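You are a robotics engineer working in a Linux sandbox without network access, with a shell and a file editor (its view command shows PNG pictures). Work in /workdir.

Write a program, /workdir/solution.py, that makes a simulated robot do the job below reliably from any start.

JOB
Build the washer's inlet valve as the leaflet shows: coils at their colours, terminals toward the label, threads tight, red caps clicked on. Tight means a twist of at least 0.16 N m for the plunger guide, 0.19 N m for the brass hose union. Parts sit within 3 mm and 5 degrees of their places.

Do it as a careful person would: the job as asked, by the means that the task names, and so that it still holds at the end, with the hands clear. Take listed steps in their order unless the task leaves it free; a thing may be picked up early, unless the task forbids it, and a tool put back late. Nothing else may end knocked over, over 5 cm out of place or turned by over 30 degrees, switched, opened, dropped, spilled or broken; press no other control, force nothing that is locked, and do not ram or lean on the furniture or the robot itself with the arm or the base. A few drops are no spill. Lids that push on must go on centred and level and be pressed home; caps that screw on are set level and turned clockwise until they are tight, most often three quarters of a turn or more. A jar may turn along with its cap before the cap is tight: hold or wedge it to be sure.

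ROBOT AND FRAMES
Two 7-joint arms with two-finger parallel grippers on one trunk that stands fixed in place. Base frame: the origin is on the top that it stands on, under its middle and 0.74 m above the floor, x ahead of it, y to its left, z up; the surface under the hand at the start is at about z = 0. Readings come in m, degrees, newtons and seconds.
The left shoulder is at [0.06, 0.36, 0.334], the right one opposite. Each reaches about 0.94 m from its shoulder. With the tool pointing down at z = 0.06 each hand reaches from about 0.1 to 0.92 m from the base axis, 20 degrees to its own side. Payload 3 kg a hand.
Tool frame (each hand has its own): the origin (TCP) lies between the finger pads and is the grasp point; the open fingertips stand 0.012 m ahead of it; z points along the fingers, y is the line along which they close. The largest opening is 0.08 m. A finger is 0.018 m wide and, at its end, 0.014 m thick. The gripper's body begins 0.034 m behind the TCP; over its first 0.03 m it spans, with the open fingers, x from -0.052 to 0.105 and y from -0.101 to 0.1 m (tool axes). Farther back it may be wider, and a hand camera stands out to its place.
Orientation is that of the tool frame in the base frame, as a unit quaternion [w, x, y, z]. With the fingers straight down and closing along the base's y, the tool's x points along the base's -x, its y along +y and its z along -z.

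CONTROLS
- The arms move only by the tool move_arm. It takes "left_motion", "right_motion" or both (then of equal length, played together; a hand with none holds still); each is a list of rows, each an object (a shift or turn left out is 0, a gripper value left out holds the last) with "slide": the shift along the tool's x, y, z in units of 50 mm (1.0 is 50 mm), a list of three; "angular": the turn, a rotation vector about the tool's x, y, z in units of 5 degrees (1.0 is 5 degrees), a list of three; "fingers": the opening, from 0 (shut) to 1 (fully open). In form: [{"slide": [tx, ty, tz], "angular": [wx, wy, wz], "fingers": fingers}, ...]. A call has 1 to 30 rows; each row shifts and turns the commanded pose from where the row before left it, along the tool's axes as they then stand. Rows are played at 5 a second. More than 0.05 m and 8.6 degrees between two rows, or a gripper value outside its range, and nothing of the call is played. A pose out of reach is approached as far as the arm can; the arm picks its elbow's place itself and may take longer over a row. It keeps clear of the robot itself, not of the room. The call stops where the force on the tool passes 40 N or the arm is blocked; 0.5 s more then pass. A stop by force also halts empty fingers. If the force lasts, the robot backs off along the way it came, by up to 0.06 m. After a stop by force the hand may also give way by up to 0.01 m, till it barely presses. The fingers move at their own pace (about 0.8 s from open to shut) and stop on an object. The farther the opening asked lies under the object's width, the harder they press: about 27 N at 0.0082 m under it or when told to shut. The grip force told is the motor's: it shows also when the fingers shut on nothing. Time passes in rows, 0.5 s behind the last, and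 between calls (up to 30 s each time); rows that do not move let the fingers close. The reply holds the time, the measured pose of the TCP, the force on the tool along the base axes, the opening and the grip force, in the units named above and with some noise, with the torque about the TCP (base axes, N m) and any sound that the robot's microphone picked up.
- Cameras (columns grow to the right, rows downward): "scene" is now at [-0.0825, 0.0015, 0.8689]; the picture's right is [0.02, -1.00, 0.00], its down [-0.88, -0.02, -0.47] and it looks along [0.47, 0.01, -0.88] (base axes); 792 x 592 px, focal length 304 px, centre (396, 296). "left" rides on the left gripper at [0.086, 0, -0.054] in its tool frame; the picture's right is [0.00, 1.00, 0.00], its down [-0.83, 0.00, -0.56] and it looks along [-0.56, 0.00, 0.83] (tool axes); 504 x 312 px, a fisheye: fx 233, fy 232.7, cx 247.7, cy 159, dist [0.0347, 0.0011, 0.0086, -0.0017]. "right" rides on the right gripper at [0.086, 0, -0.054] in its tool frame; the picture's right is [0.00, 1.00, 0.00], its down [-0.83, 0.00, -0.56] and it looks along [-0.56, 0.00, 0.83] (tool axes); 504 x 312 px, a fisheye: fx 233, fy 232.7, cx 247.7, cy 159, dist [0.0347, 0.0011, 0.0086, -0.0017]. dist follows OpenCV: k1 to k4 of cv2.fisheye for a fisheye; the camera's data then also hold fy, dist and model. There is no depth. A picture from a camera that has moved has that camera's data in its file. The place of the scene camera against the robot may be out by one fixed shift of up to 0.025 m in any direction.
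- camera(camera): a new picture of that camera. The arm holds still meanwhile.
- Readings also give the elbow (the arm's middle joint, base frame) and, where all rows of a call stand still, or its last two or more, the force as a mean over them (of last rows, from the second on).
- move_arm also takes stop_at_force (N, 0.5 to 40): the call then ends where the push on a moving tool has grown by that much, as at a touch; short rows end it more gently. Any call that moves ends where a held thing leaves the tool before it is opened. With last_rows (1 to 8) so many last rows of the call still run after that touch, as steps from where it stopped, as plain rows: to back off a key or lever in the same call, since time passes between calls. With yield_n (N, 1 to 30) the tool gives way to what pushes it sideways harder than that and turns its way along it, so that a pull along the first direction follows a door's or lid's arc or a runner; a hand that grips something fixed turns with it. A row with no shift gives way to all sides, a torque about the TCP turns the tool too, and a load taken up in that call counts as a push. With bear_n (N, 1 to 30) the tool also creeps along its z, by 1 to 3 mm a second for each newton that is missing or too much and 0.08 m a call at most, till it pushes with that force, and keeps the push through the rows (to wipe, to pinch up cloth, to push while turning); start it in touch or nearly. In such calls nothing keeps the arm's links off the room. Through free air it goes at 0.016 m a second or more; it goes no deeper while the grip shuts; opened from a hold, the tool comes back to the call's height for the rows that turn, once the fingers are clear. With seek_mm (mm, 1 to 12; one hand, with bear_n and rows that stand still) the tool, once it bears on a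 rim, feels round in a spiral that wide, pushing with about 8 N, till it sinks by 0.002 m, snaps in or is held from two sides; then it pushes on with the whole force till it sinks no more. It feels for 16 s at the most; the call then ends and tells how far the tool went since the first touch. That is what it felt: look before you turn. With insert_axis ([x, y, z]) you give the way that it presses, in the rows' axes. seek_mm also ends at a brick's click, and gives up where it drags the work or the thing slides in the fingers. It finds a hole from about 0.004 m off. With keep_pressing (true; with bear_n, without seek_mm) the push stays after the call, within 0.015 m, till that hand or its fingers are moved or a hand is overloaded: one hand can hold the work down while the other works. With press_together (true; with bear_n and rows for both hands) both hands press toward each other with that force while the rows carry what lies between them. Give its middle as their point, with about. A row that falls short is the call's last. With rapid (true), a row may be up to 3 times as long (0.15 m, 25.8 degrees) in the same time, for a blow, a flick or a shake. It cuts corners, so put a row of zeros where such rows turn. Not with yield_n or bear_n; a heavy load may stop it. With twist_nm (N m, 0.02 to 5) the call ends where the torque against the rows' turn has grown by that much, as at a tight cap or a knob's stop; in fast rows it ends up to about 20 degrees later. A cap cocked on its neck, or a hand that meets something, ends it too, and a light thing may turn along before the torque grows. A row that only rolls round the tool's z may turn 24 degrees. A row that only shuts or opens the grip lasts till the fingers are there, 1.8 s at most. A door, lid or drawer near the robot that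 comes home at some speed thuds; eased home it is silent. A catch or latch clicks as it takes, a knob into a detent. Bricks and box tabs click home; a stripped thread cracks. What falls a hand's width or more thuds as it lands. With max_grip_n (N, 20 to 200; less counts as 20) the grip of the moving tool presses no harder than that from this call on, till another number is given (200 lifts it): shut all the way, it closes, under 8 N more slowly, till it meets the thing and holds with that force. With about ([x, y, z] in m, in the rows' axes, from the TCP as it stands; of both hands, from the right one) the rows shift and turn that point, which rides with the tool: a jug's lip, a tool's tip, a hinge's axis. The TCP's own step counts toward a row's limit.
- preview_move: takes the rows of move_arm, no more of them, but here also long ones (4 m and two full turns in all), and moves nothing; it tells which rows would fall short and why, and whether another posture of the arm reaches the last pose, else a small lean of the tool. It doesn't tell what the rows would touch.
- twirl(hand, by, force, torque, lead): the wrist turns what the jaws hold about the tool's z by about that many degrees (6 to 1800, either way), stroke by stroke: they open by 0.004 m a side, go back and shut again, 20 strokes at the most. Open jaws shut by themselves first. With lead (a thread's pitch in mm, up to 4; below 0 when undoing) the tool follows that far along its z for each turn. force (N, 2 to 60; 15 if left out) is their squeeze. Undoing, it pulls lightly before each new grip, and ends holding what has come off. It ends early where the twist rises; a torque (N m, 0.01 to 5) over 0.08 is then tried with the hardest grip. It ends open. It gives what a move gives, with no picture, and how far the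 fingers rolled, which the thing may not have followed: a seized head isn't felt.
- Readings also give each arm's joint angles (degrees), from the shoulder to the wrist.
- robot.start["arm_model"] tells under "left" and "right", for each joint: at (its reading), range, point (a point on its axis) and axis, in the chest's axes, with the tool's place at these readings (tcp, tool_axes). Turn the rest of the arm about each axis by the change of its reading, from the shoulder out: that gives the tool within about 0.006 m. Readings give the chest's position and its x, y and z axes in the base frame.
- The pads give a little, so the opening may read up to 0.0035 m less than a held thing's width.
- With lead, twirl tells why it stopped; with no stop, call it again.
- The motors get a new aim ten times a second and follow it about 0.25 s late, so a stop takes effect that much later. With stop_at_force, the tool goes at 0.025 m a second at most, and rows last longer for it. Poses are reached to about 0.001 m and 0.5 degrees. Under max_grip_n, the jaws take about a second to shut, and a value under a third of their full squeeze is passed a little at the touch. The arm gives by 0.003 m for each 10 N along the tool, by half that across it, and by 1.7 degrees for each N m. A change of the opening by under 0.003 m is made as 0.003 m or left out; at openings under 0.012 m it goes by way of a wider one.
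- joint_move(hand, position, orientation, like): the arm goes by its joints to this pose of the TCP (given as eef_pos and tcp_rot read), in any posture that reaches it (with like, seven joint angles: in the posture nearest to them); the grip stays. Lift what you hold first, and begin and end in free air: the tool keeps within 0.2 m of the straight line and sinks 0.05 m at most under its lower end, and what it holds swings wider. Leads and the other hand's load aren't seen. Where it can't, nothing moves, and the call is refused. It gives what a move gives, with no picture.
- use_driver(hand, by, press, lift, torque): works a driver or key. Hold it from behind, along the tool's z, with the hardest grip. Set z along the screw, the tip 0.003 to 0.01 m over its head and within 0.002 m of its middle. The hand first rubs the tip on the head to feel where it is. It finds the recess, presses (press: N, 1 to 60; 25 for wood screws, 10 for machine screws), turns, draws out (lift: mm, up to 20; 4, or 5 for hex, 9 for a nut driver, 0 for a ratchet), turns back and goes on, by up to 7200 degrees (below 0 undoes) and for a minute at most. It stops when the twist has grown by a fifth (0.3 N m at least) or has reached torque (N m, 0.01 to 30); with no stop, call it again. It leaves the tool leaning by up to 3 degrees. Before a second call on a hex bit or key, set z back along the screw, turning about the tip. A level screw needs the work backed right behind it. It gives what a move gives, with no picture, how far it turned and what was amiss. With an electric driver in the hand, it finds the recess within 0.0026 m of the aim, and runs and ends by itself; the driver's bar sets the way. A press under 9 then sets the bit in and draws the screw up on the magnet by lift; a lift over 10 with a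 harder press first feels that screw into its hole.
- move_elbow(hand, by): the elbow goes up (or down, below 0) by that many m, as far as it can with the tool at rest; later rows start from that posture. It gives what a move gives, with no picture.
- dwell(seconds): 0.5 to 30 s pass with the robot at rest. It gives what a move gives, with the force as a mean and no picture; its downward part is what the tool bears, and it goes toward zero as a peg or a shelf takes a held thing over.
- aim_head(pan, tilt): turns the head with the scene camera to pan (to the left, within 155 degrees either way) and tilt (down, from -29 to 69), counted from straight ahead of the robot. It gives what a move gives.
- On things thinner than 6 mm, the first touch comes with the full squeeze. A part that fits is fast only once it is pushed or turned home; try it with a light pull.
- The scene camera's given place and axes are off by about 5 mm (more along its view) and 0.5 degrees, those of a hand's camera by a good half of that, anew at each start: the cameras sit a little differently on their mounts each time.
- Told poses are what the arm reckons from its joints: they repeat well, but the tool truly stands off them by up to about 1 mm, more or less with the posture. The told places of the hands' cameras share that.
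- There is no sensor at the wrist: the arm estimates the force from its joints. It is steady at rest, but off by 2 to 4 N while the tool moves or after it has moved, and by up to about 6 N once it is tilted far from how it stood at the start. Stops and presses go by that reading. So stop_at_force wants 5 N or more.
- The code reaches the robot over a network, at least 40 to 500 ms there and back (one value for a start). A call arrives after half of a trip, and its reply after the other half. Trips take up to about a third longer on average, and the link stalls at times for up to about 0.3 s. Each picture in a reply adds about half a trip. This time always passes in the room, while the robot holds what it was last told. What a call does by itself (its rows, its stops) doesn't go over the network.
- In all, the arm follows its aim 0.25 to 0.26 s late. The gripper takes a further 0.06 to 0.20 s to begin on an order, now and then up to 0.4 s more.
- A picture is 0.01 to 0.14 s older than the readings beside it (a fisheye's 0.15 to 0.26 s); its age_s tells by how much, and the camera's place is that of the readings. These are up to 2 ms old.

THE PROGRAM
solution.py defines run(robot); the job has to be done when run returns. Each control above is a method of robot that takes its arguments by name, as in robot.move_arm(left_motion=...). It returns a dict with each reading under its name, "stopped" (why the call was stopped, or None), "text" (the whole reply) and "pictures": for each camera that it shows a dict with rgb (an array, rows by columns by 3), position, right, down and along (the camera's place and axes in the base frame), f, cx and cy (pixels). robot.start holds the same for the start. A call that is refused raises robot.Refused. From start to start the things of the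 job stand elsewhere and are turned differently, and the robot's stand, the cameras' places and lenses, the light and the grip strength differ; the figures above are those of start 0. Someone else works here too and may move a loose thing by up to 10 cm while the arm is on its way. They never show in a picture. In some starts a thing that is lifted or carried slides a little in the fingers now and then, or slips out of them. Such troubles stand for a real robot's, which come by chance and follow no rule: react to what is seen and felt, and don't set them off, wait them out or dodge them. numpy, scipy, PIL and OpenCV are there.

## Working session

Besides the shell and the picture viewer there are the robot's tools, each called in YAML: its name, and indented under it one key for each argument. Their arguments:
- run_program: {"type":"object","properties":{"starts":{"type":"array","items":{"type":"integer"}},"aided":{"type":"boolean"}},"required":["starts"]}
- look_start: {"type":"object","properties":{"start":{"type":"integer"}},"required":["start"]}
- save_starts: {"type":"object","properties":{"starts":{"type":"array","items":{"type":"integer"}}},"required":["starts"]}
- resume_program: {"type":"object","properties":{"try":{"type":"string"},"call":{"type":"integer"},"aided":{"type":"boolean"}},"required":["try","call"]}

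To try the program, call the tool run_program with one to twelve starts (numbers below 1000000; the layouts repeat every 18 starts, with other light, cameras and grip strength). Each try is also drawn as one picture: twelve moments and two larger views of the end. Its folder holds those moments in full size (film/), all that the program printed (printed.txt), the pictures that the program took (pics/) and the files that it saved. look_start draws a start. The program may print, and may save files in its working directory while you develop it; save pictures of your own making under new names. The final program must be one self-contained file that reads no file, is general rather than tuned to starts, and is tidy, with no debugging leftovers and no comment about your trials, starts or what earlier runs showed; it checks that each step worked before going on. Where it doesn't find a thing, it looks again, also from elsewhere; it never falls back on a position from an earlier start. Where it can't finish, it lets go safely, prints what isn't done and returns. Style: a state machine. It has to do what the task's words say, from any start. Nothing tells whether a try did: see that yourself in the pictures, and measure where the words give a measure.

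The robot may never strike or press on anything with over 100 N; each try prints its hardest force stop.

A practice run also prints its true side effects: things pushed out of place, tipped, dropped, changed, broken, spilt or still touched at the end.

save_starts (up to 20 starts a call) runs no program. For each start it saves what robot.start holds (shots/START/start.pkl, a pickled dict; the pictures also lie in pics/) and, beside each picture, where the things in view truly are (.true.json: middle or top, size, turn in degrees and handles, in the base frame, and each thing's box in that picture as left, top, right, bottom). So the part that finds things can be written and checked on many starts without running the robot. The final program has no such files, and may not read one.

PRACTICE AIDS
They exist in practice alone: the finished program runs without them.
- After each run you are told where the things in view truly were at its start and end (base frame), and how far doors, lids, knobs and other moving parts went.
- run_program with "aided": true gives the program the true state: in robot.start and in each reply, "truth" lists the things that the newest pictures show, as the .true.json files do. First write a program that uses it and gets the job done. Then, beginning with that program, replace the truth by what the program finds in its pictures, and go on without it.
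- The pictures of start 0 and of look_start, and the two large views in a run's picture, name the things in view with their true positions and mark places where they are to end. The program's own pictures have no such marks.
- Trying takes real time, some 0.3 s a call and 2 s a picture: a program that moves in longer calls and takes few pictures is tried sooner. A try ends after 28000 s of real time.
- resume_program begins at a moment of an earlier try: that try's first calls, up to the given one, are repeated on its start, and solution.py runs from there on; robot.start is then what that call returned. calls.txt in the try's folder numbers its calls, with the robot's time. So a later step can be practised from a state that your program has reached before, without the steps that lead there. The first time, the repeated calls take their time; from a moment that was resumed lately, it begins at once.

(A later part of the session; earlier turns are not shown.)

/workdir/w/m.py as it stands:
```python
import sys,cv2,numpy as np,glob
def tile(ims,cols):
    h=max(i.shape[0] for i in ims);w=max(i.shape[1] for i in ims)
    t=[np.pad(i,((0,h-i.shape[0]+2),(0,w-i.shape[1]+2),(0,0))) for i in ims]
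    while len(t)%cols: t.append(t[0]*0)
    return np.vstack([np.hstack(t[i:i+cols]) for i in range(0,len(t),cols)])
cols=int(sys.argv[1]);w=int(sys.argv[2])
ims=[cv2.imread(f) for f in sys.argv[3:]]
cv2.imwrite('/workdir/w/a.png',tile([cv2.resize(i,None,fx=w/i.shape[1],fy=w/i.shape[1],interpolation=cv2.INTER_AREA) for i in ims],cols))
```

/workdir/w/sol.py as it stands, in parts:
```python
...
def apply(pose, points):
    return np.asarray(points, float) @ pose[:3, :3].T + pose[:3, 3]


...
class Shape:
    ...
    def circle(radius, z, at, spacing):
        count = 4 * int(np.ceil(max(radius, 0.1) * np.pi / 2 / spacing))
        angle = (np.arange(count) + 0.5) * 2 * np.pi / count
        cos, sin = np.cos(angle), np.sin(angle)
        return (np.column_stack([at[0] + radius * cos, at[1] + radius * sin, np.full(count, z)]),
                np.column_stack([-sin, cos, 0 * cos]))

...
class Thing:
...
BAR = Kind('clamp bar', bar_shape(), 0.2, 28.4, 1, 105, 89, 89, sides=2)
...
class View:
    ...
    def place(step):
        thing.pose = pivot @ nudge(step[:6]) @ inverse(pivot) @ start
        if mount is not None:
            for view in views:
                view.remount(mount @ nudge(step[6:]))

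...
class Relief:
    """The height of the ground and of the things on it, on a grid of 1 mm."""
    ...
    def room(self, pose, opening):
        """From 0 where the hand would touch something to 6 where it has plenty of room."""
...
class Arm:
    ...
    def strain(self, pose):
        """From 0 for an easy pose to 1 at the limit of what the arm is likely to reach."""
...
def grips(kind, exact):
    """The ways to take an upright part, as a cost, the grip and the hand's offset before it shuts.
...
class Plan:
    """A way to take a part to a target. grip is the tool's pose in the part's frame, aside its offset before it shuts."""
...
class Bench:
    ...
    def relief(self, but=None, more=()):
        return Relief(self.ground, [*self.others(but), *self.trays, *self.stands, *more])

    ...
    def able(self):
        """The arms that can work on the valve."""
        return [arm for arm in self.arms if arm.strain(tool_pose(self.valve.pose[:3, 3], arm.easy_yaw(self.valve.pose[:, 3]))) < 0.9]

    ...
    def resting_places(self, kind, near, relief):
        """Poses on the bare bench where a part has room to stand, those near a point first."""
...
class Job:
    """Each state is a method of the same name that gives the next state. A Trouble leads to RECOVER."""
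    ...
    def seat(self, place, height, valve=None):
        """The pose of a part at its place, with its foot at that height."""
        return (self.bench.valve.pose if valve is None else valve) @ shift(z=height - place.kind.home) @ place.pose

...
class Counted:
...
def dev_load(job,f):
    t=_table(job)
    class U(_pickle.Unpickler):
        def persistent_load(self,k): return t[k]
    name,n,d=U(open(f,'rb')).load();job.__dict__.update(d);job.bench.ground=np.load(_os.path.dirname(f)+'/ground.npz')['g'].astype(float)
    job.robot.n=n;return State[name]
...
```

run_program:
  starts: [20,21,22,23]

```text
start 20: the program ran to its end; ended at 421 s after 177 calls; force stops 0; side effects: none; picture: runs/041_start20/film.png
truly, at the start (base frame, m): rubber diaphragm middle [0.163, 0.24, 0.011], turned 88.0 degrees; blue coil middle [0.358, -0.317, 0.017], turned -69.0 degrees; rubber diaphragm middle [0.209, 0.239, 0.011], turned 88.0 degrees; steel plunger middle [0.231, 0.172, 0.021], turned 88.0 degrees; yellow coil middle [0.432, -0.298, 0.017], turned -83.0 degrees; rubber diaphragm middle [0.255, 0.237, 0.011], turned 88.0 degrees; green coil middle [0.284, -0.333, 0.017], turned -73.0 degrees; clamp bar middle [0.462, 0.004, 0.017], turned -92.0 degrees; flow limiter middle [0.308, 0.236, 0.017], turned 88.0 degrees; mesh strainer middle [0.351, 0.168, 0.015], turned 88.0 degrees; plunger guide middle [0.266, -0.27, 0.033], turned 103.0 degrees; plunger guide middle [0.33, -0.256, 0.033], turned 103.0 degrees; plunger guide middle [0.394, -0.241, 0.033], turned 103.0 degrees; push cap middle [0.46, -0.225, 0.012], turned 103.0 degrees; push cap middle [0.482, -0.282, 0.012], turned 103.0 degrees; brass hose union middle [0.36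, 0.234, 0.032], turned 88.0 degrees
truly, at the end (base frame, m): rubber diaphragm middle [0.444, -0.058, 0.01], turned -7.0 degrees; steel plunger middle [0.181, 0.173, 0.021], turned 88.0 degrees; blue coil middle [0.358, -0.317, 0.017], turned -69.0 degrees; rubber diaphragm middle [0.143, 0.253, 0.013], turned 59.0 degrees; steel plunger middle [0.231, 0.172, 0.021], turned 88.0 degrees; yellow coil middle [0.432, -0.298, 0.017], turned -83.0 degrees; rubber diaphragm middle [0.363, 0.009, 0.056], turned 79.0 degrees; steel plunger middle [0.281, 0.17, 0.021], turned 88.0 degrees; green coil middle [0.284, -0.333, 0.017], turned -73.0 degrees; clamp bar middle [0.206, -0.017, 0.003], turned -75.0 degrees; flow limiter middle [0.308, 0.236, 0.017], turned 88.0 degrees; mesh strainer middle [0.351, 0.168, 0.015], turned 88.0 degrees; plunger guide middle [0.266, -0.27, 0.033], turned 103.0 degrees; plunger guide middle [0.33, -0.256, 0.033], turned 103.0 degrees; plunger guide middle [0.394, -0.241, 0.033], turned 103.0 degrees; push cap middle [0.46, -0.225, 0.012], turned 103.0 degrees
INSERT: the part slipped out of the fingers
INSERT: the part slipped out of the fingers
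INSERT: the diaphragm does not go in
Not done: diaphragm, diaphragm, diaphragm, plunger, plunger, plunger, plunger guide, plunger guide, plunger guide, blue coil, yellow coil, green coil, clamp bar, red cap, red cap, flow limiter, strainer, hose union

start 21: the program did not end by itself; ended at 48463 s after 36771 calls; force stops 0; side effects: valve coil is still touched; picture: runs/041_start21/film.png
truly, at the start (base frame, m): rubber diaphragm middle [0.164, 0.201, 0.011], turned 77.0 degrees; steel plunger middle [0.169, 0.132, 0.021], turned 77.0 degrees; blue coil middle [0.326, -0.355, 0.017], turned -80.0 degrees; rubber diaphragm middle [0.209, 0.191, 0.011], turned 77.0 degrees; steel plunger middle [0.218, 0.121, 0.021], turned 77.0 degrees; yellow coil middle [0.402, -0.35, 0.017], turned -94.0 degrees; rubber diaphragm middle [0.254, 0.181, 0.011], turned 77.0 degrees; steel plunger middle [0.267, 0.11, 0.021], turned 77.0 degrees; green coil middle [0.25, -0.358, 0.017], turned -84.0 degrees; clamp bar middle [0.481, -0.059, 0.017], turned -101.0 degrees; flow limiter middle [0.306, 0.169, 0.017], turned 77.0 degrees; mesh strainer middle [0.335, 0.095, 0.015], turned 77.0 degrees; plunger guide middle [0.244, -0.292, 0.033], turned 92.0 degrees; plunger guide middle [0.31, -0.29, 0.033], turned 92.0 degrees; plunger guide middle [0.376, -0.287, 0.033], turned 92.0 degrees; push cap middle [0.444, -0.284, 0.012], turned 92.0 degrees
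truly, at the end (base frame, m): blue coil middle [0.358, -0.042, 0.076], turned -90.0 degrees; yellow coil middle [0.358, -0.1, 0.076], turned -90.0 degrees; green coil middle [0.46, -0.091, 0.026], turned -90.0 degrees; clamp bar middle [0.203, -0.055, 0.003], turned -75.0 degrees; flow limiter middle [0.306, 0.169, 0.017], turned 77.0 degrees; mesh strainer middle [0.335, 0.095, 0.015], turned 77.0 degrees; plunger guide middle [0.365, -0.158, 0.071], turned 92.0 degrees; plunger guide middle [0.365, -0.1, 0.071], turned 90.0 degrees; plunger guide middle [0.365, -0.042, 0.071], turned 94.0 degrees; push cap middle [0.444, -0.284, 0.012], turned 92.0 degrees; push cap middle [0.454, -0.344, 0.012], turned 92.0 degrees; brass hose union middle [0.357, 0.158, 0.032], turned 77.0 degrees; bar rest middle [0.498, -0.072, 0.007], turned -97.0 degrees; inlet valve leaflet middle [0.637, -0.1, 0.133], turned -90.0 degrees; grey coil tray middle [0.34, -0.323, 0.006], turned -88.0 degrees; grey seal tray middle [0.25, 0.151, 0.007], turned -103.0 degrees
GRASP: the fingers met something on their way down

start 22: the program ran to its end; ended at 166 s after 59 calls; force stops 0; side effects: none; picture: runs/041_start22/film.png
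truly, at the start (base frame, m): rubber diaphragm middle [0.22, 0.255, 0.011], turned 102.0 degrees; steel plunger middle [0.253, 0.194, 0.021], turned 102.0 degrees; blue coil middle [0.255, -0.258, 0.017], turned -93.0 degrees; rubber diaphragm middle [0.265, 0.264, 0.011], turned 102.0 degrees; steel plunger middle [0.302, 0.204, 0.021], turned 102.0 degrees; yellow coil middle [0.33, -0.271, 0.017], turned -107.0 degrees; rubber diaphragm middle [0.31, 0.273, 0.011], turned 102.0 degrees; steel plunger middle [0.351, 0.214, 0.021], turned 102.0 degrees; green coil middle [0.181, -0.244, 0.017], turned -97.0 degrees; clamp bar middle [0.462, 0.003, 0.017], turned -90.0 degrees; flow limiter middle [0.362, 0.284, 0.017], turned 102.0 degrees; mesh strainer middle [0.419, 0.228, 0.015], turned 102.0 degrees; plunger guide middle [0.189, -0.179, 0.033], turned 79.0 degrees; plunger guide middle [0.254, -0.191, 0.033], turned 79.0 degrees; plunger guide middle [0.319, -0.203, 0.033], turned 79.0 degrees; push cap middle [0.386, -0.216, 0.012], turned 79.0 degrees
truly, at the end (base frame, m): rubber diaphragm middle [0.22, 0.255, 0.011], turned 102.0 degrees; steel plunger middle [0.253, 0.194, 0.021], turned 102.0 degrees; blue coil middle [0.255, -0.258, 0.017], turned -93.0 degrees; rubber diaphragm middle [0.265, 0.264, 0.011], turned 102.0 degrees; steel plunger middle [0.302, 0.204, 0.021], turned 102.0 degrees; yellow coil middle [0.33, -0.271, 0.017], turned -107.0 degrees; rubber diaphragm middle [0.31, 0.273, 0.011], turned 102.0 degrees; green coil middle [0.181, -0.244, 0.017], turned -97.0 degrees; clamp bar middle [0.462, 0.003, 0.017], turned -90.0 degrees; flow limiter middle [0.362, 0.284, 0.017], turned 102.0 degrees; mesh strainer middle [0.419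, 0.228, 0.015], turned 102.0 degrees; plunger guide middle [0.189, -0.179, 0.033], turned 79.0 degrees; plunger guide middle [0.254, -0.191, 0.033], turned 79.0 degrees; plunger guide middle [0.319, -0.203, 0.033], turned 79.0 degrees; push cap middle [0.386, -0.216, 0.012], turned 79.0 degrees; push cap middle [0.383, -0.276, 0.012], turned 79.0 degrees
CHOOSE: there is no way to take the diaphragm
CHOOSE: there is no way to take the diaphragm
CHOOSE: there is no way to take the diaphragm
CHOOSE: there is no way to take the diaphragm
CHOOSE: there is no way to take the diaphragm
CHOOSE: there is no way to take the diaphragm
CHOOSE: there is no way to take the diaphragm
CHOOSE: there is no way to take the diaphragm
Not done: diaphragm, diaphragm, diaphragm, plunger, plunger, plunger, plunger guide, plunger guide, plunger guide, blue coil, yellow coil, green coil, clamp bar, red cap, red cap, flow limiter, strainer, hose union

start 23: the program ran to its end; ended at 1614 s after 825 calls; force stops 0; side effects: none; picture: runs/041_start23/film.png
truly, at the start (base frame, m): rubber diaphragm middle [0.199, 0.24, 0.011], turned 96.0 degrees; steel plunger middle [0.225, 0.176, 0.021], turned 96.0 degrees; blue coil middle [0.3, -0.275, 0.017], turned -77.0 degrees; rubber diaphragm middle [0.245, 0.244, 0.011], turned 96.0 degrees; steel plunger middle [0.275, 0.181, 0.021], turned 96.0 degrees; yellow coil middle [0.376, -0.267, 0.017], turned -91.0 degrees; rubber diaphragm middle [0.291, 0.249, 0.011], turned 96.0 degrees; steel plunger middle [0.325, 0.186, 0.021], turned 96.0 degrees; green coil middle [0.225, -0.281, 0.017], turned -81.0 degrees; clamp bar middle [0.471, 0.002, 0.017], turned -98.0 degrees; flow limiter middle [0.344, 0.254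, 0.017], turned 96.0 degrees; mesh strainer middle [0.395, 0.192, 0.015], turned 96.0 degrees; plunger guide middle [0.216, -0.216, 0.033], turned 95.0 degrees; plunger guide middle [0.281, -0.21, 0.033], turned 95.0 degrees; plunger guide middle [0.347, -0.205, 0.033], turned 95.0 degrees; push cap middle [0.415, -0.199, 0.012], turned 95.0 degrees
truly, at the end (base frame, m): blue coil middle [0.358, 0.058, 0.076], turned -88.0 degrees; yellow coil middle [0.358, 0.0, 0.076], turned -90.0 degrees; green coil middle [0.358, -0.058, 0.076], turned -86.0 degrees; clamp bar middle [0.365, -0.001, 0.092], turned -90.0 degrees; flow limiter middle [0.303, 0.0, 0.049], turned 80.0 degrees; mesh strainer middle [0.304, 0.001, 0.066], turned 156.0 degrees; plunger guide middle [0.365, -0.058, 0.071], turned 90.0 degrees; plunger guide middle [0.365, 0.0, 0.071], turned 98.0 degrees; plunger guide middle [0.365, 0.058, 0.071], turned 95.0 degrees; push cap middle [0.365, 0.102, 0.102], turned 95.0 degrees; push cap middle [0.365, -0.102, 0.103], turned 94.0 degrees; brass hose union middle [0.303, 0.0, 0.069], turned 97.0 degrees; drain pump leaflet middle [0.612, 0.56, 0.133], turned -90.0 degrees; new impeller middle [0.313, 0.42, 0.012], turned -70.0 degrees
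The inlet valve is built.
```

```bash
cd /workdir; tail -30 runs/041_start20/log.txt | cut -c1-260; echo ------; tail -12 runs/041_start21/log.txt | cut -c1-260; echo; tail -5 runs/041_start21/calls.txt | cut -c1-300; echo -----; tail -22 runs/041_start22/log.txt | cut -c1-330
```

```text
calibrated left [364.  -49.6] -0.26 [ 3.6 -0.1 -4.1  0.  -0.3  0.3]
   locate [(0.88, 0.88, array([-0.2,  0.2,  0. ,  0. ,  0. ,  0. ]))] ragm:0.89 nger:0.51 nger:0.40 nger:0.00 iter:0.00
   grasp 0.68 refit [ 0.2  0.1 -0.2  0.   0.   0. ] off [ 0.   0.4  0.3 -0.1  0.1 -0.3]
   width 12.60 2.30
   in hand 0.49 0.40 [ 0.1  0.1 -0.2 -0.  -2.2  0. ] 12.60 1.60
   in hand 0.48 0.39 [-0.2  0.1 -0.2 -0.  -0.9  0. ] 12.60 1.50
   valve [ 0.2 -0.2  0.   0.   0.   0. ]
   aim [-0.1 -0.8] [-0.1  0.3 -0.1]
   touch 8.21 [ 0.6 -0.7] [0.6, 1.3, 3.6] True 
   seek 6.61 [-1.  -0.7] None  {'the left tool went since the first touch': [-0.0018, 0.0002, -0.0019]}
   touch 7.01 [-0.9 -0.7] [0.7, 1.7, 5.6]
!! INSERT: the part slipped out of the fingers
[147]
== [148] diaphragm t326 left cost 144 at [162.5 240.2   4. ] yaw -45>-45 tilt 40 aside 0 to [364.6   7.9  46. ] q3 128.40
   locate [(0.85, 0.85, array([-0.1, -0.4,  0. ,  0. ,  0. ,  0. ]))] nger:0.00 nger:0.00
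   grasp 0.61 refit [0.1 0.2 0.3 0.  0.  0. ] off [ 0.3  0.4  0.9 -0.   0.  -0. ]
   width 11.90 2.10
   in hand 0.46 0.37 [-0.4  0.4 -0.3 -0.  -1.6 -0. ] 12.10 3.00
   in hand 0.53 0.48 [-0.5  0.1 -0.2 -0.  -1.3  0. ] 12.10 2.10
   valve [ 0.1 -1.1  0.3  0.   0.  -0. ]
   aim [ 0.6 -0.5] [ 0.3  0.1 -0. ]
   touch 11.66 [0.2 0.1] [1.9, -0.6, 3.6] True 
   seek 7.66 [ 2.6 -2.3] None  {'the left tool went since the first touch': [0.0023, -0.0023, -0.0035]}
   touch 8.16 [ 2.7 -2.7] [0.7, 1.5, 5.4]
   seek 7.26 [ 3.9 -3.6] None  {'the left tool went since the first touch': [0.0011, -0.0009, -0.0008]}
   touch 8.56 [ 5.1 -4.3] [-1.0, 1.5, 5.2]
   seek 5.76 [ 9.9 -3.1] None  {'the left tool went since the first touch': [0.0046, 0.0013, -0.003]}
   touch 4.16 [ 9.4 -2.6] [1.9, 0.7, -0.5]
!! INSERT: the diaphragm does not go in
[172]
------
== [36738] green coil t48422 left cost 0 at [467.9 -91.5   0. ] yaw -180>-180 tilt 0 aside 0 to [467.3 -91.7   0. ] q3 34.10
   locate [(0.7, 0.48, array([0.4, 0. , 0. , 0. , 0. , 0. ]))] 
   grasp 0.64 refit [ 0.6  0.2  1.1  0.   0.  -0.7] off [ 0.7  0.1  0.5 -0.2  0.1 -0.9]
   width 35.40 35.70
   in hand 0.71 0.68 [ 0.8  0.5 -0.8  0.  -0.9 -0.1] 35.40 35.90
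   in hand 0.73 0.69 [ 0.1 -0.2 -0.   0.   0.7  0. ] 35.40 36.10
   down [0.6 0.  0.7] [-0.4, -0.1, 1.1] True
== [36757] green coil t48446 left cost 0 at [467.9 -91.7   0. ] yaw -180>-180 tilt 0 aside 0 to [467.3 -91.7   0. ] q3 34.60
   locate [(0.7, 0.49, array([0.2, 0. , 0. , 0. , 0. , 0.3]))] 
   grasp 0.64 refit [ 0.3  0.1  0.6  0.   0.  -0.3] off [ 0.6  0.4  1.4  0.3 -0.2 -0.3]
   width 35.40 35.50
   in hand 0.73 0.71 [ 0.6  0.9 -0.1 -0.  -0.3 -0. ] 35.40 35.80

36767 48459.0 s move_arm
36768 48460.8 s move_arm
36769 48461.0 s camera
36770 48461.2 s preview_move
36771 48463.3 s move_arm
-----
   yellow coil 0.61@336,-273 0.13@421,303
   green coil 0.67@186,-246 0.10@185,-256
   red cap 0.63@385,-216 0.51@382,-277 0.18@391,-281 0.09@396,-217
   flow limiter 0.75@362,283 0.04@350,277 0.04@378,289 0.03@370,-274
   strainer 0.61@219,254 0.58@265,264 0.55@418,228 0.53@309,271
   hose union 0.42@413,294 0.14@329,-275 0.12@400,290 0.12@424,298
survey ['blue', 'yellow', 'green'] [] 112.10
!! CHOOSE: there is no way to take the diaphragm
[49]
!! CHOOSE: there is no way to take the diaphragm
[50]
!! CHOOSE: there is no way to take the diaphragm
[51]
!! CHOOSE: there is no way to take the diaphragm
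[52]
!! CHOOSE: there is no way to take the diaphragm
[53]
!! CHOOSE: there is no way to take the diaphragm
[54]
!! CHOOSE: there is no way to take the diaphragm
[55]
!! CHOOSE: there is no way to take the diaphragm
```

```bash
cd /workdir; ls runs/041_start21 | wc -l; du -sh runs/041_start21; df -h . | tail -1; grep -n '^==\|^!!' runs/041_start21/log.txt | head -24 | cut -c1-200; echo; grep -n '^==\|^!!' runs/041_start20/log.txt | cut -c1-200; echo; head -30 runs/041_start22/log.txt | cut -c1-200
```

```text
7708
2.0G	runs/041_start21
/dev/vda        252G  4.4G   77G   6% /
21:== [49] clamp bar t103 right cost 128 at [481.5 -58.3  14. ] yaw 79>105 tilt 0 aside 14 to [203.3 -55.6   0. ] q3 19.00
28:== [68] diaphragm t156 right cost 40 at [254.8 181.2   4. ] yaw 105>105 tilt 0 aside 0 to [365.3 -41.7  46. ] q3 21.50
38:== [90] diaphragm t188 right cost 34 at [210.  191.3   4. ] yaw 30>30 tilt 12 aside 0 to [365.3 -99.7  46. ] q3 33.10
48:== [112] diaphragm t221 left cost 173 at [165.1 201.6   4. ] yaw -15>15 tilt 40 aside 0 to [ 365.3 -157.7   46. ] q3 1.80
64:== [154] plunger t297 left cost 12 at [267.4 110.4   4. ] yaw 0>-0 tilt 0 aside 0 to [365.3 -41.7  51. ] q3 130.90
74:== [177] plunger t332 right cost 33 at [218.5 121.6   4. ] yaw 15>15 tilt 0 aside 0 to [365.3 -99.7  51. ] q3 -10.40
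84:== [205] plunger t382 right cost 39 at [170.2 132.6   4. ] yaw 0>15 tilt 12 aside 0 to [ 365.3 -157.7   51. ] q3 56.30
94:== [228] plunger guide t417 right cost 17 at [ 375.2 -287.2    4. ] yaw 45>45 tilt 0 aside 0 to [365.3 -41.7  49. ] q3 70.90
112:== [314] plunger guide t640 left cost 30 at [ 308.2 -290.8    4. ] yaw -60>-60 tilt 0 aside 0 to [365.3 -99.7  49. ] q3 23.30
132:== [408] plunger guide t896 left cost 58 at [ 243.6 -292.4    4. ] yaw -60>-60 tilt 0 aside 0 to [ 365.3 -157.7   49. ] q3 115.10
137:== [413] plunger guide t902 left cost 59 at [ 243.6 -292.4    4. ] yaw -75>-75 tilt 0 aside 0 to [ 365.3 -157.7   49. ] q3 13.10
140:== [415] plunger guide t902 left cost 59 at [ 243.6 -292.4    4. ] yaw -45>-45 tilt 0 aside 0 to [ 365.3 -157.7   49. ] q3 13.10
142:== [417] plunger guide t902 left cost 60 at [ 243.6 -292.4    4. ] yaw -90>-90 tilt 0 aside 0 to [ 365.3 -157.7   49. ] q3 13.10
145:== [419] plunger guide t902 left cost 60 at [ 243.6 -292.4    4. ] yaw -45>-30 tilt 0 aside 0 to [ 365.3 -157.7   49. ] q3 13.10
147:== [421] plunger guide t902 left cost 60 at [ 243.6 -292.4    4. ] yaw -45>-60 tilt 0 aside 0 to [ 365.3 -157.7   49. ] q3 13.10
149:== [423] plunger guide t902 left cost 60 at [ 243.6 -292.4    4. ] yaw -105>-105 tilt 0 aside 0 to [ 365.3 -157.7   49. ] q3 13.10
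168:== [510] blue coil t1138 left cost 18 at [ 332.9 -353.9    4. ] yaw -79>-90 tilt 0 aside 0 to [365.3 -41.7  63. ] q3 19.30
178:== [533] yellow coil t1176 right cost 32 at [ 408.8 -350.6    4. ] yaw 86>90 tilt 0 aside 0 to [365.3 -99.7  63. ] q3 -43.90
181:!! GRASP: the fingers met something on their way down
183:== [546] yellow coil t1201 right cost 0 at [ 408.2 -349.9    4. ] yaw 86>90 tilt 0 aside 0 to [365.3 -99.7  63. ] q3 -124.40
193:== [569] green coil t1236 left cost 87 at [ 256.6 -357.     4. ] yaw -83>-90 tilt 0 aside 0 to [ 365.3 -157.7   63. ] q3 -12.60
197:== [575] green coil t1186 left cost 162 at [ 256.6 -357.     4. ] yaw -83>-90 tilt 12 aside 0 to [ 365.3 -157.7   63. ] q3 -12.60
200:== [577] green coil t1186 left cost 66 at [ 256.6 -357.     4. ] yaw -173>-180 tilt 0 aside 0 to [467.3 -91.7   0. ] q3 -12.60
207:== [598] green coil t1286 left cost 0 at [467.4 -91.9   0. ] yaw -180>-180 tilt 0 aside 0 to [467.3 -91.7   0. ] q3 25.20

20:== [49] clamp bar t107 right cost 36 at [461.3   3.4  14. ] yaw 88>105 tilt 0 aside 0 to [202.5 -17.5   0. ] q3 13.70
27:== [68] diaphragm t162 right cost 47 at [254.5 237.2   4. ] yaw 120>120 tilt 0 aside 0 to [364.6   7.9  46. ] q3 21.40
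34:!! INSERT: the part slipped out of the fingers
39:== [106] diaphragm t226 left cost 135 at [208.5 238.6   4. ] yaw -30>-30 tilt 32 aside 0 to [364.6   7.9  46. ] q3 -22.90
56:!! INSERT: the part slipped out of the fingers
58:== [148] diaphragm t326 left cost 144 at [162.5 240.2   4. ] yaw -45>-45 tilt 40 aside 0 to [364.6   7.9  46. ] q3 128.40
73:!! INSERT: the diaphragm does not go in

scene 0.46 [346.   6.]
   valve view 0.38 [359.5  -4.5]
   valve view 0.41 [358.5   2. ]
   valve view 0.41 [362.   4.]
   valve view 0.36 [368.5   3. ]
   valve view 0.40 [369.  -4.]
calibrated left [363.5  -0.4] -0.07 [ 0.5  4.4  0.9 -0.1 -0.   0. ]
   dots [[22.0, 0.0, 0.0], [0.0, 100.0, 0.0], [0.0, 0.0, 56.0]]
   diaphragm 0.90@264,264 0.88@309,273 0.86@219,254 0.15@253,195
   plunger 0.64@350,213 0.62@252,194 0.58@301,203 0.34@264,263
   plunger guide 0.39@317,-204 0.35@189,-180 0.33@253,-192 0.17@263,-185
   blue coil 0.59@261,-260 0.07@274,-260
   yellow coil 0.61@336,-273 0.13@421,303
   green coil 0.67@186,-246 0.10@185,-256
   red cap 0.63@385,-216 0.51@382,-277 0.18@391,-281 0.09@396,-217
   flow limiter 0.75@362,283 0.04@350,277 0.04@378,289 0.03@370,-274
   strainer 0.61@219,254 0.58@265,264 0.55@418,228 0.53@309,271
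   hose union 0.42@413,294 0.14@329,-275 0.12@400,290 0.12@424,298
survey ['blue', 'yellow', 'green'] [] 112.10
!! CHOOSE: there is no way to take the diaphragm
[49]
!! CHOOSE: there is no way to take the diaphragm
[50]
!! CHOOSE: there is no way to take the diaphragm
[51]
!! CHOOSE: there is no way to take the diaphragm
[52]
!! CHOOSE: there is no way to take the diaphragm
[53]
!! CHOOSE: there is no way to take the diaphragm
```

```bash
cd /workdir; sed -n 1,75p runs/041_start20/log.txt | grep -v 'valve view' | cut -c1-220
```

```text
scene 0.43 [376. -30.]
calibrated right [364.3 -50.1] -0.22 [-0.4  2.2  2.8  0.1 -0.2  0.4]
   dots [[26.0, 0.0, 0.0], [0.0, 100.0, 0.0], [0.0, 0.0, 74.0]]
   diaphragm 0.90@163,240 0.88@209,239 0.84@254,237 0.20@227,172
   plunger 0.77@180,174 0.65@230,172 0.60@280,170 0.23@342,167
   plunger guide 0.39@394,-241 0.37@330,-256 0.28@266,-271 0.19@402,-235
   blue coil 0.70@364,-315 0.20@360,-305
   yellow coil 0.73@438,-298 0.13@463,-295
   green coil 0.61@290,-332 0.11@279,-336
   red cap 0.63@482,-283 0.62@460,-226 0.13@495,-284 0.06@452,-232
   flow limiter 0.69@308,236 0.04@325,238 0.04@294,229 0.03@468,-283
   strainer 0.58@350,168 0.54@208,239 0.53@162,240 0.49@253,236
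   hose union 0.36@360,234 0.14@450,-298 0.12@370,239 0.11@350,227
survey ['blue', 'yellow', 'green'] [] 106.70
== [49] clamp bar t107 right cost 36 at [461.3   3.4  14. ] yaw 88>105 tilt 0 aside 0 to [202.5 -17.5   0. ] q3 13.70
   locate [(0.94, 0.94, array([-0.6,  0.8,  0. ,  0. ,  0. , -0.1]))] 
   grasp 0.91 refit [-0.   0.1  0.1  0.   0.  -0. ] off [ 0.9 -0.1  0.1  0.2  0.1 -0. ]
   width 27.40 27.50
   in hand 0.87 0.74 [ 0.1  0.5 -0.3  0.  -0.5 -0.1] 27.40 26.90
   in hand 0.93 0.87 [0.2 0.1 0.  0.  0.1 0. ] 27.40 27.00
   down [ 0.2 -0.2  0.1] [0.2, -0.3, -2.2] True
== [68] diaphragm t162 right cost 47 at [254.5 237.2   4. ] yaw 120>120 tilt 0 aside 0 to [364.6   7.9  46. ] q3 21.40
   locate [(0.86, 0.86, array([-0. , -0.2,  0. ,  0. ,  0. ,  0. ]))] ragm:0.77 ragm:0.84 nger:0.25 nger:0.51 nger:0.71 iter:0.73 nion:0.45
   grasp 0.68 refit [-0.  -0.3  0.2  0.   0.   0. ] off [-0.2  0.   0.6  0.1  0.1  0.1]
   width 13.10 2.30
   in hand 0.54 0.35 [0.2 0.2 0.1 0.  1.8 0. ] 13.30 3.10
   in hand 0.25 0.00 [ 0.3 -0.1  0.5  0.  -1.2 -0. ] 12.90 2.20
   valve [-0.4 -0.3  0.3  0.   0.  -0. ]
!! INSERT: the part slipped out of the fingers
[85]
[86]
   diaphragm 0.08@381,138 0.06@131,276 0.04@238,169 0.03@128,146
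   diaphragm 0.09@226,-250 0.06@471,-192 0.05@257,-376 0.04@500,-319
== [106] diaphragm t226 left cost 135 at [208.5 238.6   4. ] yaw -30>-30 tilt 32 aside 0 to [364.6   7.9  46. ] q3 -22.90
calibrated left [364.  -49.6] -0.26 [ 3.6 -0.1 -4.1  0.  -0.3  0.3]
   locate [(0.88, 0.88, array([-0.2,  0.2,  0. ,  0. ,  0. ,  0. ]))] ragm:0.89 nger:0.51 nger:0.40 nger:0.00 iter:0.00
   grasp 0.68 refit [ 0.2  0.1 -0.2  0.   0.   0. ] off [ 0.   0.4  0.3 -0.1  0.1 -0.3]
   width 12.60 2.30
   in hand 0.49 0.40 [ 0.1  0.1 -0.2 -0.  -2.2  0. ] 12.60 1.60
   in hand 0.48 0.39 [-0.2  0.1 -0.2 -0.  -0.9  0. ] 12.60 1.50
   valve [ 0.2 -0.2  0.   0.   0.   0. ]
   aim [-0.1 -0.8] [-0.1  0.3 -0.1]
   touch 8.21 [ 0.6 -0.7] [0.6, 1.3, 3.6] True 
   seek 6.61 [-1.  -0.7] None  {'the left tool went since the first touch': [-0.0018, 0.0002, -0.0019]}
   touch 7.01 [-0.9 -0.7] [0.7, 1.7, 5.6]
!! INSERT: the part slipped out of the fingers
[147]
== [148] diaphragm t326 left cost 144 at [162.5 240.2   4. ] yaw -45>-45 tilt 40 aside 0 to [364.6   7.9  46. ] q3 128.40
   locate [(0.85, 0.85, array([-0.1, -0.4,  0. ,  0. ,  0. ,  0. ]))] nger:0.00 nger:0.00
   grasp 0.61 refit [0.1 0.2 0.3 0.  0.  0. ] off [ 0.3  0.4  0.9 -0.   0.  -0. ]
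   width 11.90 2.10
   in hand 0.46 0.37 [-0.4  0.4 -0.3 -0.  -1.6 -0. ] 12.10 3.00
   in hand 0.53 0.48 [-0.5  0.1 -0.2 -0.  -1.3  0. ] 12.10 2.10
   valve [ 0.1 -1.1  0.3  0.   0.  -0. ]
   aim [ 0.6 -0.5] [ 0.3  0.1 -0. ]
   touch 11.66 [0.2 0.1] [1.9, -0.6, 3.6] True 
   seek 7.66 [ 2.6 -2.3] None  {'the left tool went since the first touch': [0.0023, -0.0023, -0.0035]}
   touch 8.16 [ 2.7 -2.7] [0.7, 1.5, 5.4]
   seek 7.26 [ 3.9 -3.6] None  {'the left tool went since the first touch': [0.0011, -0.0009, -0.0008]}
   touch 8.56 [ 5.1 -4.3] [-1.0, 1.5, 5.2]
   seek 5.76 [ 9.9 -3.1] None  {'the left tool went since the first touch': [0.0046, 0.0013, -0.003]}
   touch 4.16 [ 9.4 -2.6] [1.9, 0.7, -0.5]
!! INSERT: the diaphragm does not go in
[172]
```

```bash
cd /workdir/runs/041_start21; head -230 log.txt > l2; mv l2 log.txt; ls dbg_* | wc -l; for f in st_*.pkl; do n=${f#st_}; n=${n%.pkl}; [ $n -gt 700 ] && rm $f; done; for f in dbg_*.jpg; do n=${f#dbg_}; n=${n%%_*}; [ $((10#$n)) -gt 100 ] && rm $f; done; ls pics | wc -l; ls pics | tail -3; sed -n 44,64p log.txt | cut -c1-240; sed -n 130,152p log.txt | cut -c1-330;  sed -n 178,200p log.txt | cut -c1-330; cd ../041_start20; ls dbg*; cd /workdir;  python3 w/m.py 4 400 runs/041_start20/dbg_00[4-9]* runs/041_start20/dbg_01*
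```

```text
5775
15410
9993_left.png
9997_left.json
9997_left.png
   valve [ 0.2 -0.1  0.1  0.   0.   0.1]
   aim [-0.3 -0.2] [-0.2 -0.  -0.2]
   touch -1.03 [-0.   0.4] [-0.5, -0.4, 3.0] False 
   check 0.78 0.78 [-0.4  0.5  0.7]
== [112] diaphragm t221 left cost 173 at [165.1 201.6   4. ] yaw -15>15 tilt 40 aside 0 to [ 365.3 -157.7   46. ] q3 1.80
   valve view 0.46 [366.8 -99.7]
   valve view 0.41 [ 365.8 -100.7]
   valve view 0.42 [ 366.3 -100.2]
   valve view 0.40 [ 366.8 -101.2]
   valve view 0.36 [ 365.8 -102.2]
calibrated left [ 365.4 -100.2] 0.01 [ 0.8  0.4 -3.1 -0.  -0.1  0.1]
   locate [(0.91, 0.91, array([ 0. , -1.1,  0. ,  0. ,  0. ,  0. ]))] nger:0.00 nger:0.00
   grasp 0.79 refit [ 0.4 -0.  -0.6  0.   0.   0. ] off [ 0.9 -0.3  0.3 -0.2 -0.3 -0. ]
   width 12.50 1.80
   in hand 0.56 0.47 [-0.1 -0.2 -0.1  0.  -1.6 -0. ] 12.50 1.80
   in hand 0.54 0.38 [-0.1  0.2 -0.1 -0.  -1.8 -0. ] 12.50 2.00
   valve [0.8 0.2 0.1 0.  0.  0.1]
   aim [ 0.4 -0.2] [ 0.1 -0.1  0. ]
   touch -0.60 [-0.1  0.4] [0.9, 1.5, 4.6] True 
   check 0.86 0.86 [-0.5 -0.4  3.2]
== [154] plunger t297 left cost 12 at [267.4 110.4   4. ] yaw 0>-0 tilt 0 aside 0 to [365.3 -41.7  51. ] q3 130.90
   turn 2 [ 0.3 -0.1  0.2 -0.  -0.1  0.7] 33.00 19.80 stopped in row 2 (left hand): the torque grew by the amount  
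   check 0.54 0.36 [ 0.4 -0.2 -0.9]
== [408] plunger guide t896 left cost 58 at [ 243.6 -292.4    4. ] yaw -60>-60 tilt 0 aside 0 to [ 365.3 -157.7   49. ] q3 115.10
   preview 18 left hand would fall short: row 7, 8, 9, 10, 11 (row 7: the arm would meet the other arm; short by 0.031 m and 0.0 degrees; another posture of the arm reaches the last pose)
   straightened [43.3, 0.2, 13.1, 117.1, 0.3, 62.3, -3.9]
   preview 21 left hand would fall short: row 9, 10, 11, 12, 13, 14 (row 9: the arm would meet the robot's body; short by 0.007 m and 0.0 degrees; another posture of the arm reaches the last pose)
   preview 22 left hand would fall short: row 17, 18 (row 17: the arm would meet the robot's body; short by 0.007 m and 0.0 degrees; no clear posture reaches the last pose from here; it does with the tool turned by [-7.0, 13.0, 0.0] degrees abo
== [413] plunger guide t902 left cost 59 at [ 243.6 -292.4    4. ] yaw -75>-75 tilt 0 aside 0 to [ 365.3 -157.7   49. ] q3 13.10
   preview 21 left hand would fall short: row 9, 10, 11, 12, 13, 14 (row 9: the arm would meet the robot's body; short by 0.007 m and 0.0 degrees; another posture of the arm reaches the last pose)
   preview 22 left hand would fall short: row 17, 18, 20 (row 17: the arm would meet the robot's body; short by 0.007 m and 0.0 degrees; no clear posture reaches the last pose from here; it does with the tool turned by [-4.0, 14.0, 0.0] degrees
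== [415] plunger guide t902 left cost 59 at [ 243.6 -292.4    4. ] yaw -45>-45 tilt 0 aside 0 to [ 365.3 -157.7   49. ] q3 13.10
   preview 21 left hand would fall short: row 11, 12, 13, 14 (row 11: the arm would meet the robot's body; short by 0.017 m and 0.0 degrees; another posture of the arm reaches the last pose)
== [417] plunger guide t902 left cost 60 at [ 243.6 -292.4    4. ] yaw -90>-90 tilt 0 aside 0 to [ 365.3 -157.7   49. ] q3 13.10
   preview 21 left hand would fall short: row 10, 11, 12, 13, 14 (row 10: the arm would meet the robot's body; short by 0.009 m and 1.0 degrees; another posture of the arm reaches the last pose)
   preview 22 left hand would fall short: row 18 (row 18: the arm would meet the robot's body; short by 0.009 m and 1.0 degrees; no clear posture reaches the last pose from here; it does with the tool turned by [0.0, 15.0, 0.0] degrees about th
== [419] plunger guide t902 left cost 60 at [ 243.6 -292.4    4. ] yaw -45>-30 tilt 0 aside 0 to [ 365.3 -157.7   49. ] q3 13.10
   preview 21 left hand would fall short: row 11, 12, 13, 14 (row 11: the arm would meet the robot's body; short by 0.017 m and 0.0 degrees; another posture of the arm reaches the last pose)
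== [421] plunger guide t902 left cost 60 at [ 243.6 -292.4    4. ] yaw -45>-60 tilt 0 aside 0 to [ 365.3 -157.7   49. ] q3 13.10
   preview 21 left hand would fall short: row 11, 12, 13, 14 (row 11: the arm would meet the robot's body; short by 0.017 m and 0.0 degrees; another posture of the arm reaches the last pose)
== [423] plunger guide t902 left cost 60 at [ 243.6 -292.4    4. ] yaw -105>-105 tilt 0 aside 0 to [ 365.3 -157.7   49. ] q3 13.10
   locate [(0.36, 0.27, array([1. , 0.5, 0. , 0. , 0. , 0. ]))] coil:0.37 coil:0.35
   grasp 0.22 refit [0.3 0.1 0.4 0.  0.  0. ] off [ 0.9  0.7 -0.4  0.2 -0.  -0. ]
   width 15.30 36.60
== [533] yellow coil t1176 right cost 32 at [ 408.8 -350.6    4. ] yaw 86>90 tilt 0 aside 0 to [365.3 -99.7  63. ] q3 -43.90
   locate [(0.78, 0.47, array([-0.6,  0.7, -0. ,  0. ,  0. ,  0.5]))]  cap:0.54  cap:0.67
   met [-0.3  0.5 -0.3 -0.4 -0.1 -0.1] [-0.9, 0.0, 0.8] stopped in row 6 (right hand): the force on the tool changed by as much as was asked; the commanded pose now lies on the row's line, as far along as the tool got
!! GRASP: the fingers met something on their way down
[545]
== [546] yellow coil t1201 right cost 0 at [ 408.2 -349.9    4. ] yaw 86>90 tilt 0 aside 0 to [365.3 -99.7  63. ] q3 -124.40
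   locate [(0.79, 0.54, array([ 0.3, -0.1,  0. ,  0. ,  0. , -0. ]))]  cap:0.52  cap:0.60
   grasp 0.45 refit [-0.1 -0.8  1.2  0.   0.   0.1] off [ 1.1 -0.4  1.   0.3 -0.4  0.3]
   width 35.10 34.70
   in hand 0.85 0.45 [-0.4  0.  -0.4  0.  -0.2  0.1] 35.10 34.80
   in hand 0.76 0.39 [ 0.2 -0.4  0.4 -0.  -0.1  0.2] 35.10 35.00
   valve [-0.  -0.   0.2  0.   0.   0. ]
   aim [0.3 0.2] [-0.2  0.2  0. ]
   touch 0.94 [ 0.1 -0.1] [-0.5, -1.4, 1.6] True 
   check 0.71 0.44 [-0.2 -0.4  0.7]
== [569] green coil t1236 left cost 87 at [ 256.6 -357.     4. ] yaw -83>-90 tilt 0 aside 0 to [ 365.3 -157.7   63. ] q3 -12.60
   straightened [4.2, -42.3, -42.9, 147.6, -29.5, 68.9, 21.3]
   preview 21 left hand would fall short: row 10, 11, 12, 13 (row 10: the arm would meet the robot's body; short by 0.046 m and 6.0 degrees; another posture of the arm reaches the last pose)
   preview 25 left hand would fall short: row 23, 24, 25 (row 23: the arm would meet the robot's body; short by 0.048 m and 6.0 degrees; no clear posture reaches the last pose from here; it does with the tool turned by [-12.0, 9.0, 0.0] degrees
== [575] green coil t1186 left cost 162 at [ 256.6 -357.     4. ] yaw -83>-90 tilt 12 aside 0 to [ 365.3 -157.7   63. ] q3 -12.60
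   preview 21 left hand would fall short: row 10, 11, 12, 13 (row 10: the arm would meet the robot's body; short by 0.041 m and 5.0 degrees; another posture of the arm reaches the last pose)
   preview 25 left hand would fall short: row 23, 24, 25 (row 23: the arm would meet the robot's body; short by 0.039 m and 5.0 degrees; no clear posture reaches the last pose from here; it does with the tool turned by [-24.0, 18.0, 4.0] degree
== [577] green coil t1186 left cost 66 at [ 256.6 -357.     4. ] yaw -173>-180 tilt 0 aside 0 to [467.3 -91.7   0. ] q3 -12.60
dbg_001_grasp.jpg
dbg_002_hand.jpg
dbg_003_hand.jpg
dbg_004_grasp.jpg
dbg_005_hand.jpg
dbg_006_hand.jpg
dbg_007_hover.jpg
dbg_008_grasp.jpg
dbg_009_hand.jpg
dbg_010_hand.jpg
dbg_011_hover.jpg
dbg_012_grasp.jpg
dbg_013_hand.jpg
dbg_014_hand.jpg
dbg_015_hover.jpg
```

View /workdir/w/a.png

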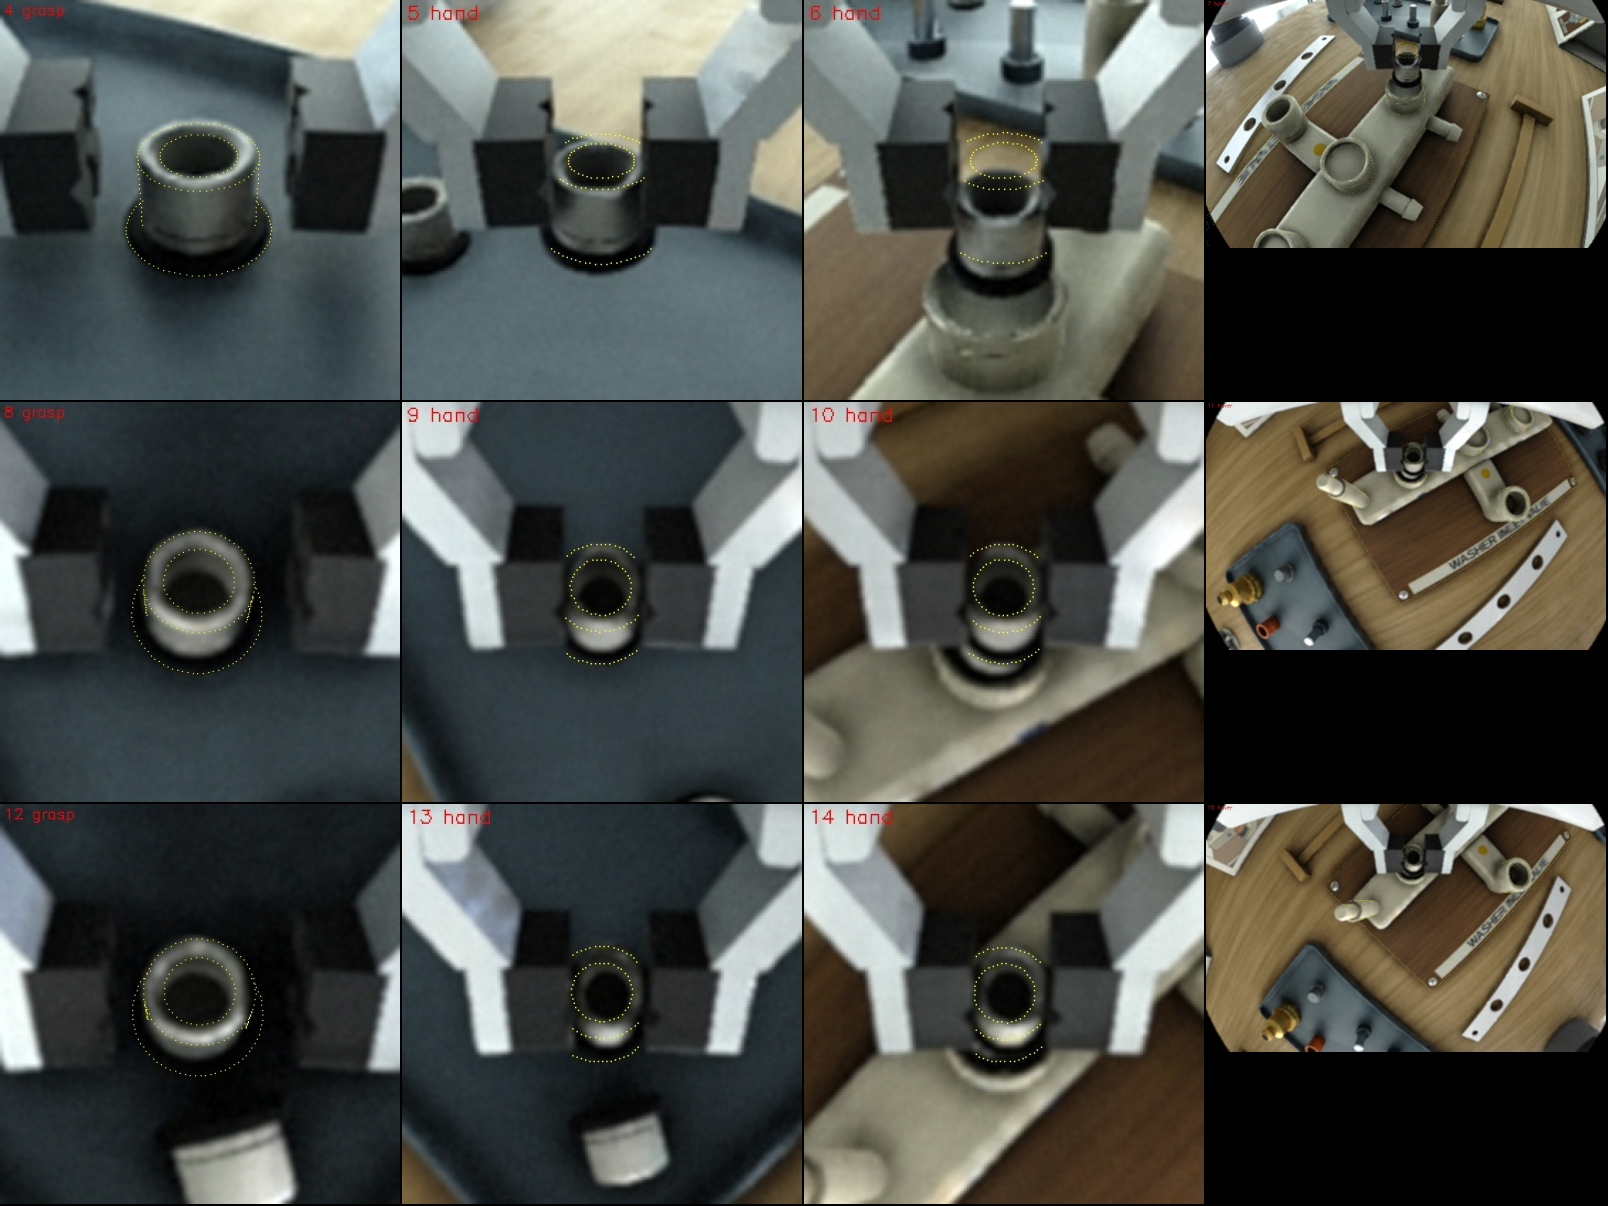

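```bash
cd /workdir; rm -rf runs/041_start21/pics/[1-9][0-9][0-9][0-9]*_* ; cat > w/st.py <<'E'
import os,sys,glob,re,time;os.environ['DEV']='1';os.chdir('/workdir')
exec(open('/workdir/w/sol.py').read())
class R: start={};Refused=Exception
def state(f):
    job=Job(Counted(R));st=dev_load(job,f);return job,st
def relief_png(rel,name='w/a.png',marks=()):
    g=rel.grids[0].astype(float)/10
    im=cv2.applyColorMap(np.clip(np.sqrt(g/270)*255,0,255).astype(np.uint8),cv2.COLORMAP_VIRIDIS)
    for p in marks: cv2.circle(im,(int(p[1]-Relief.ORIGIN[1]),int(p[0]-Relief.ORIGIN[0])),2,(0,0,255),-1)
    im=im[::-1,::-1][:, 350:1750].copy()
    if name: cv2.imwrite(name,im)
    return im
E
cat > w/t20.py <<'E'
exec(open('/workdir/w/st.py').read())
job,st=state('runs/041_start22/st_49.pkl');b=job.bench
bar=[p for p in b.loose if p.kind is BAR][0]
built=b.relief(bar,[Thing(place.shape, job.seat(place, place.kind.home)) for step in job.steps for place in step])
rp=b.resting_places(BAR,apply(b.valve.pose,(-150,0,0)),built);print(len(rp),[a.side for a in b.able()])
here=b.relief(but=bar)
for arm in b.able():
  for cost,grip,aside in grips(BAR,False):
    p=Plan(0,arm,bar,grip,aside);print(arm.side,cost,aside,round(arm.strain(p.take),2),here.room(p.take,p.opening),end=' | ')
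relief_png(built,marks=[p[:3,3] for p in rp])
E
python3 w/t20.py
```

```text
798 ['right', 'left']
right 0 0 0 0 | right 14 7 0 0 | right 14 -7 0 0 | right 28 14 0 0 | right 28 -14 0 0 | right 40 20 0 0 | right 40 -20 0 0 | right 96 0 0 0 | right 110 7 0 0 | right 110 -7 0 0 | right 124 14 0 0 | right 124 -14 0 0 | right 136 20 0 0 | right 136 -20 0 0 | right 0 0 1.54 0 | right 14 7 1.53 0 | right 14 -7 1.55 0 | right 28 14 1.52 0 | right 28 -14 1.56 0 | right 40 20 1.51 0 | right 40 -20 1.57 0 | right 96 0 1.47 0 | right 110 7 1.46 0 | right 110 -7 1.48 0 | right 124 14 1.45 0 | right 124 -14 1.49 0 | right 136 20 1.44 0 | right 136 -20 1.5 0 | left 0 0 1.54 0 | left 14 7 1.55 0 | left 14 -7 1.53 0 | left 28 14 1.56 0 | left 28 -14 1.52 0 | left 40 20 1.57 0 | left 40 -20 1.51 0 | left 96 0 1.46 0 | left 110 7 1.47 0 | left 110 -7 1.45 0 | left 124 14 1.48 0 | left 124 -14 1.44 0 | left 136 20 1.49 0 | left 136 -20 1.44 0 | left 0 0 0 0 | left 14 7 0 0 | left 14 -7 0 0 | left 28 14 0 0 | left 28 -14 0 0 | left 40 20 0 0 | left 40 -20 0 0 | left 96 0 0 0 | left 110 7 0 0 | left 110 -7 0 0 | left 124 14 0 0 | left 124 -14 0 0 | left 136 20 0 0 | left 136 -20 0 0 | 
```

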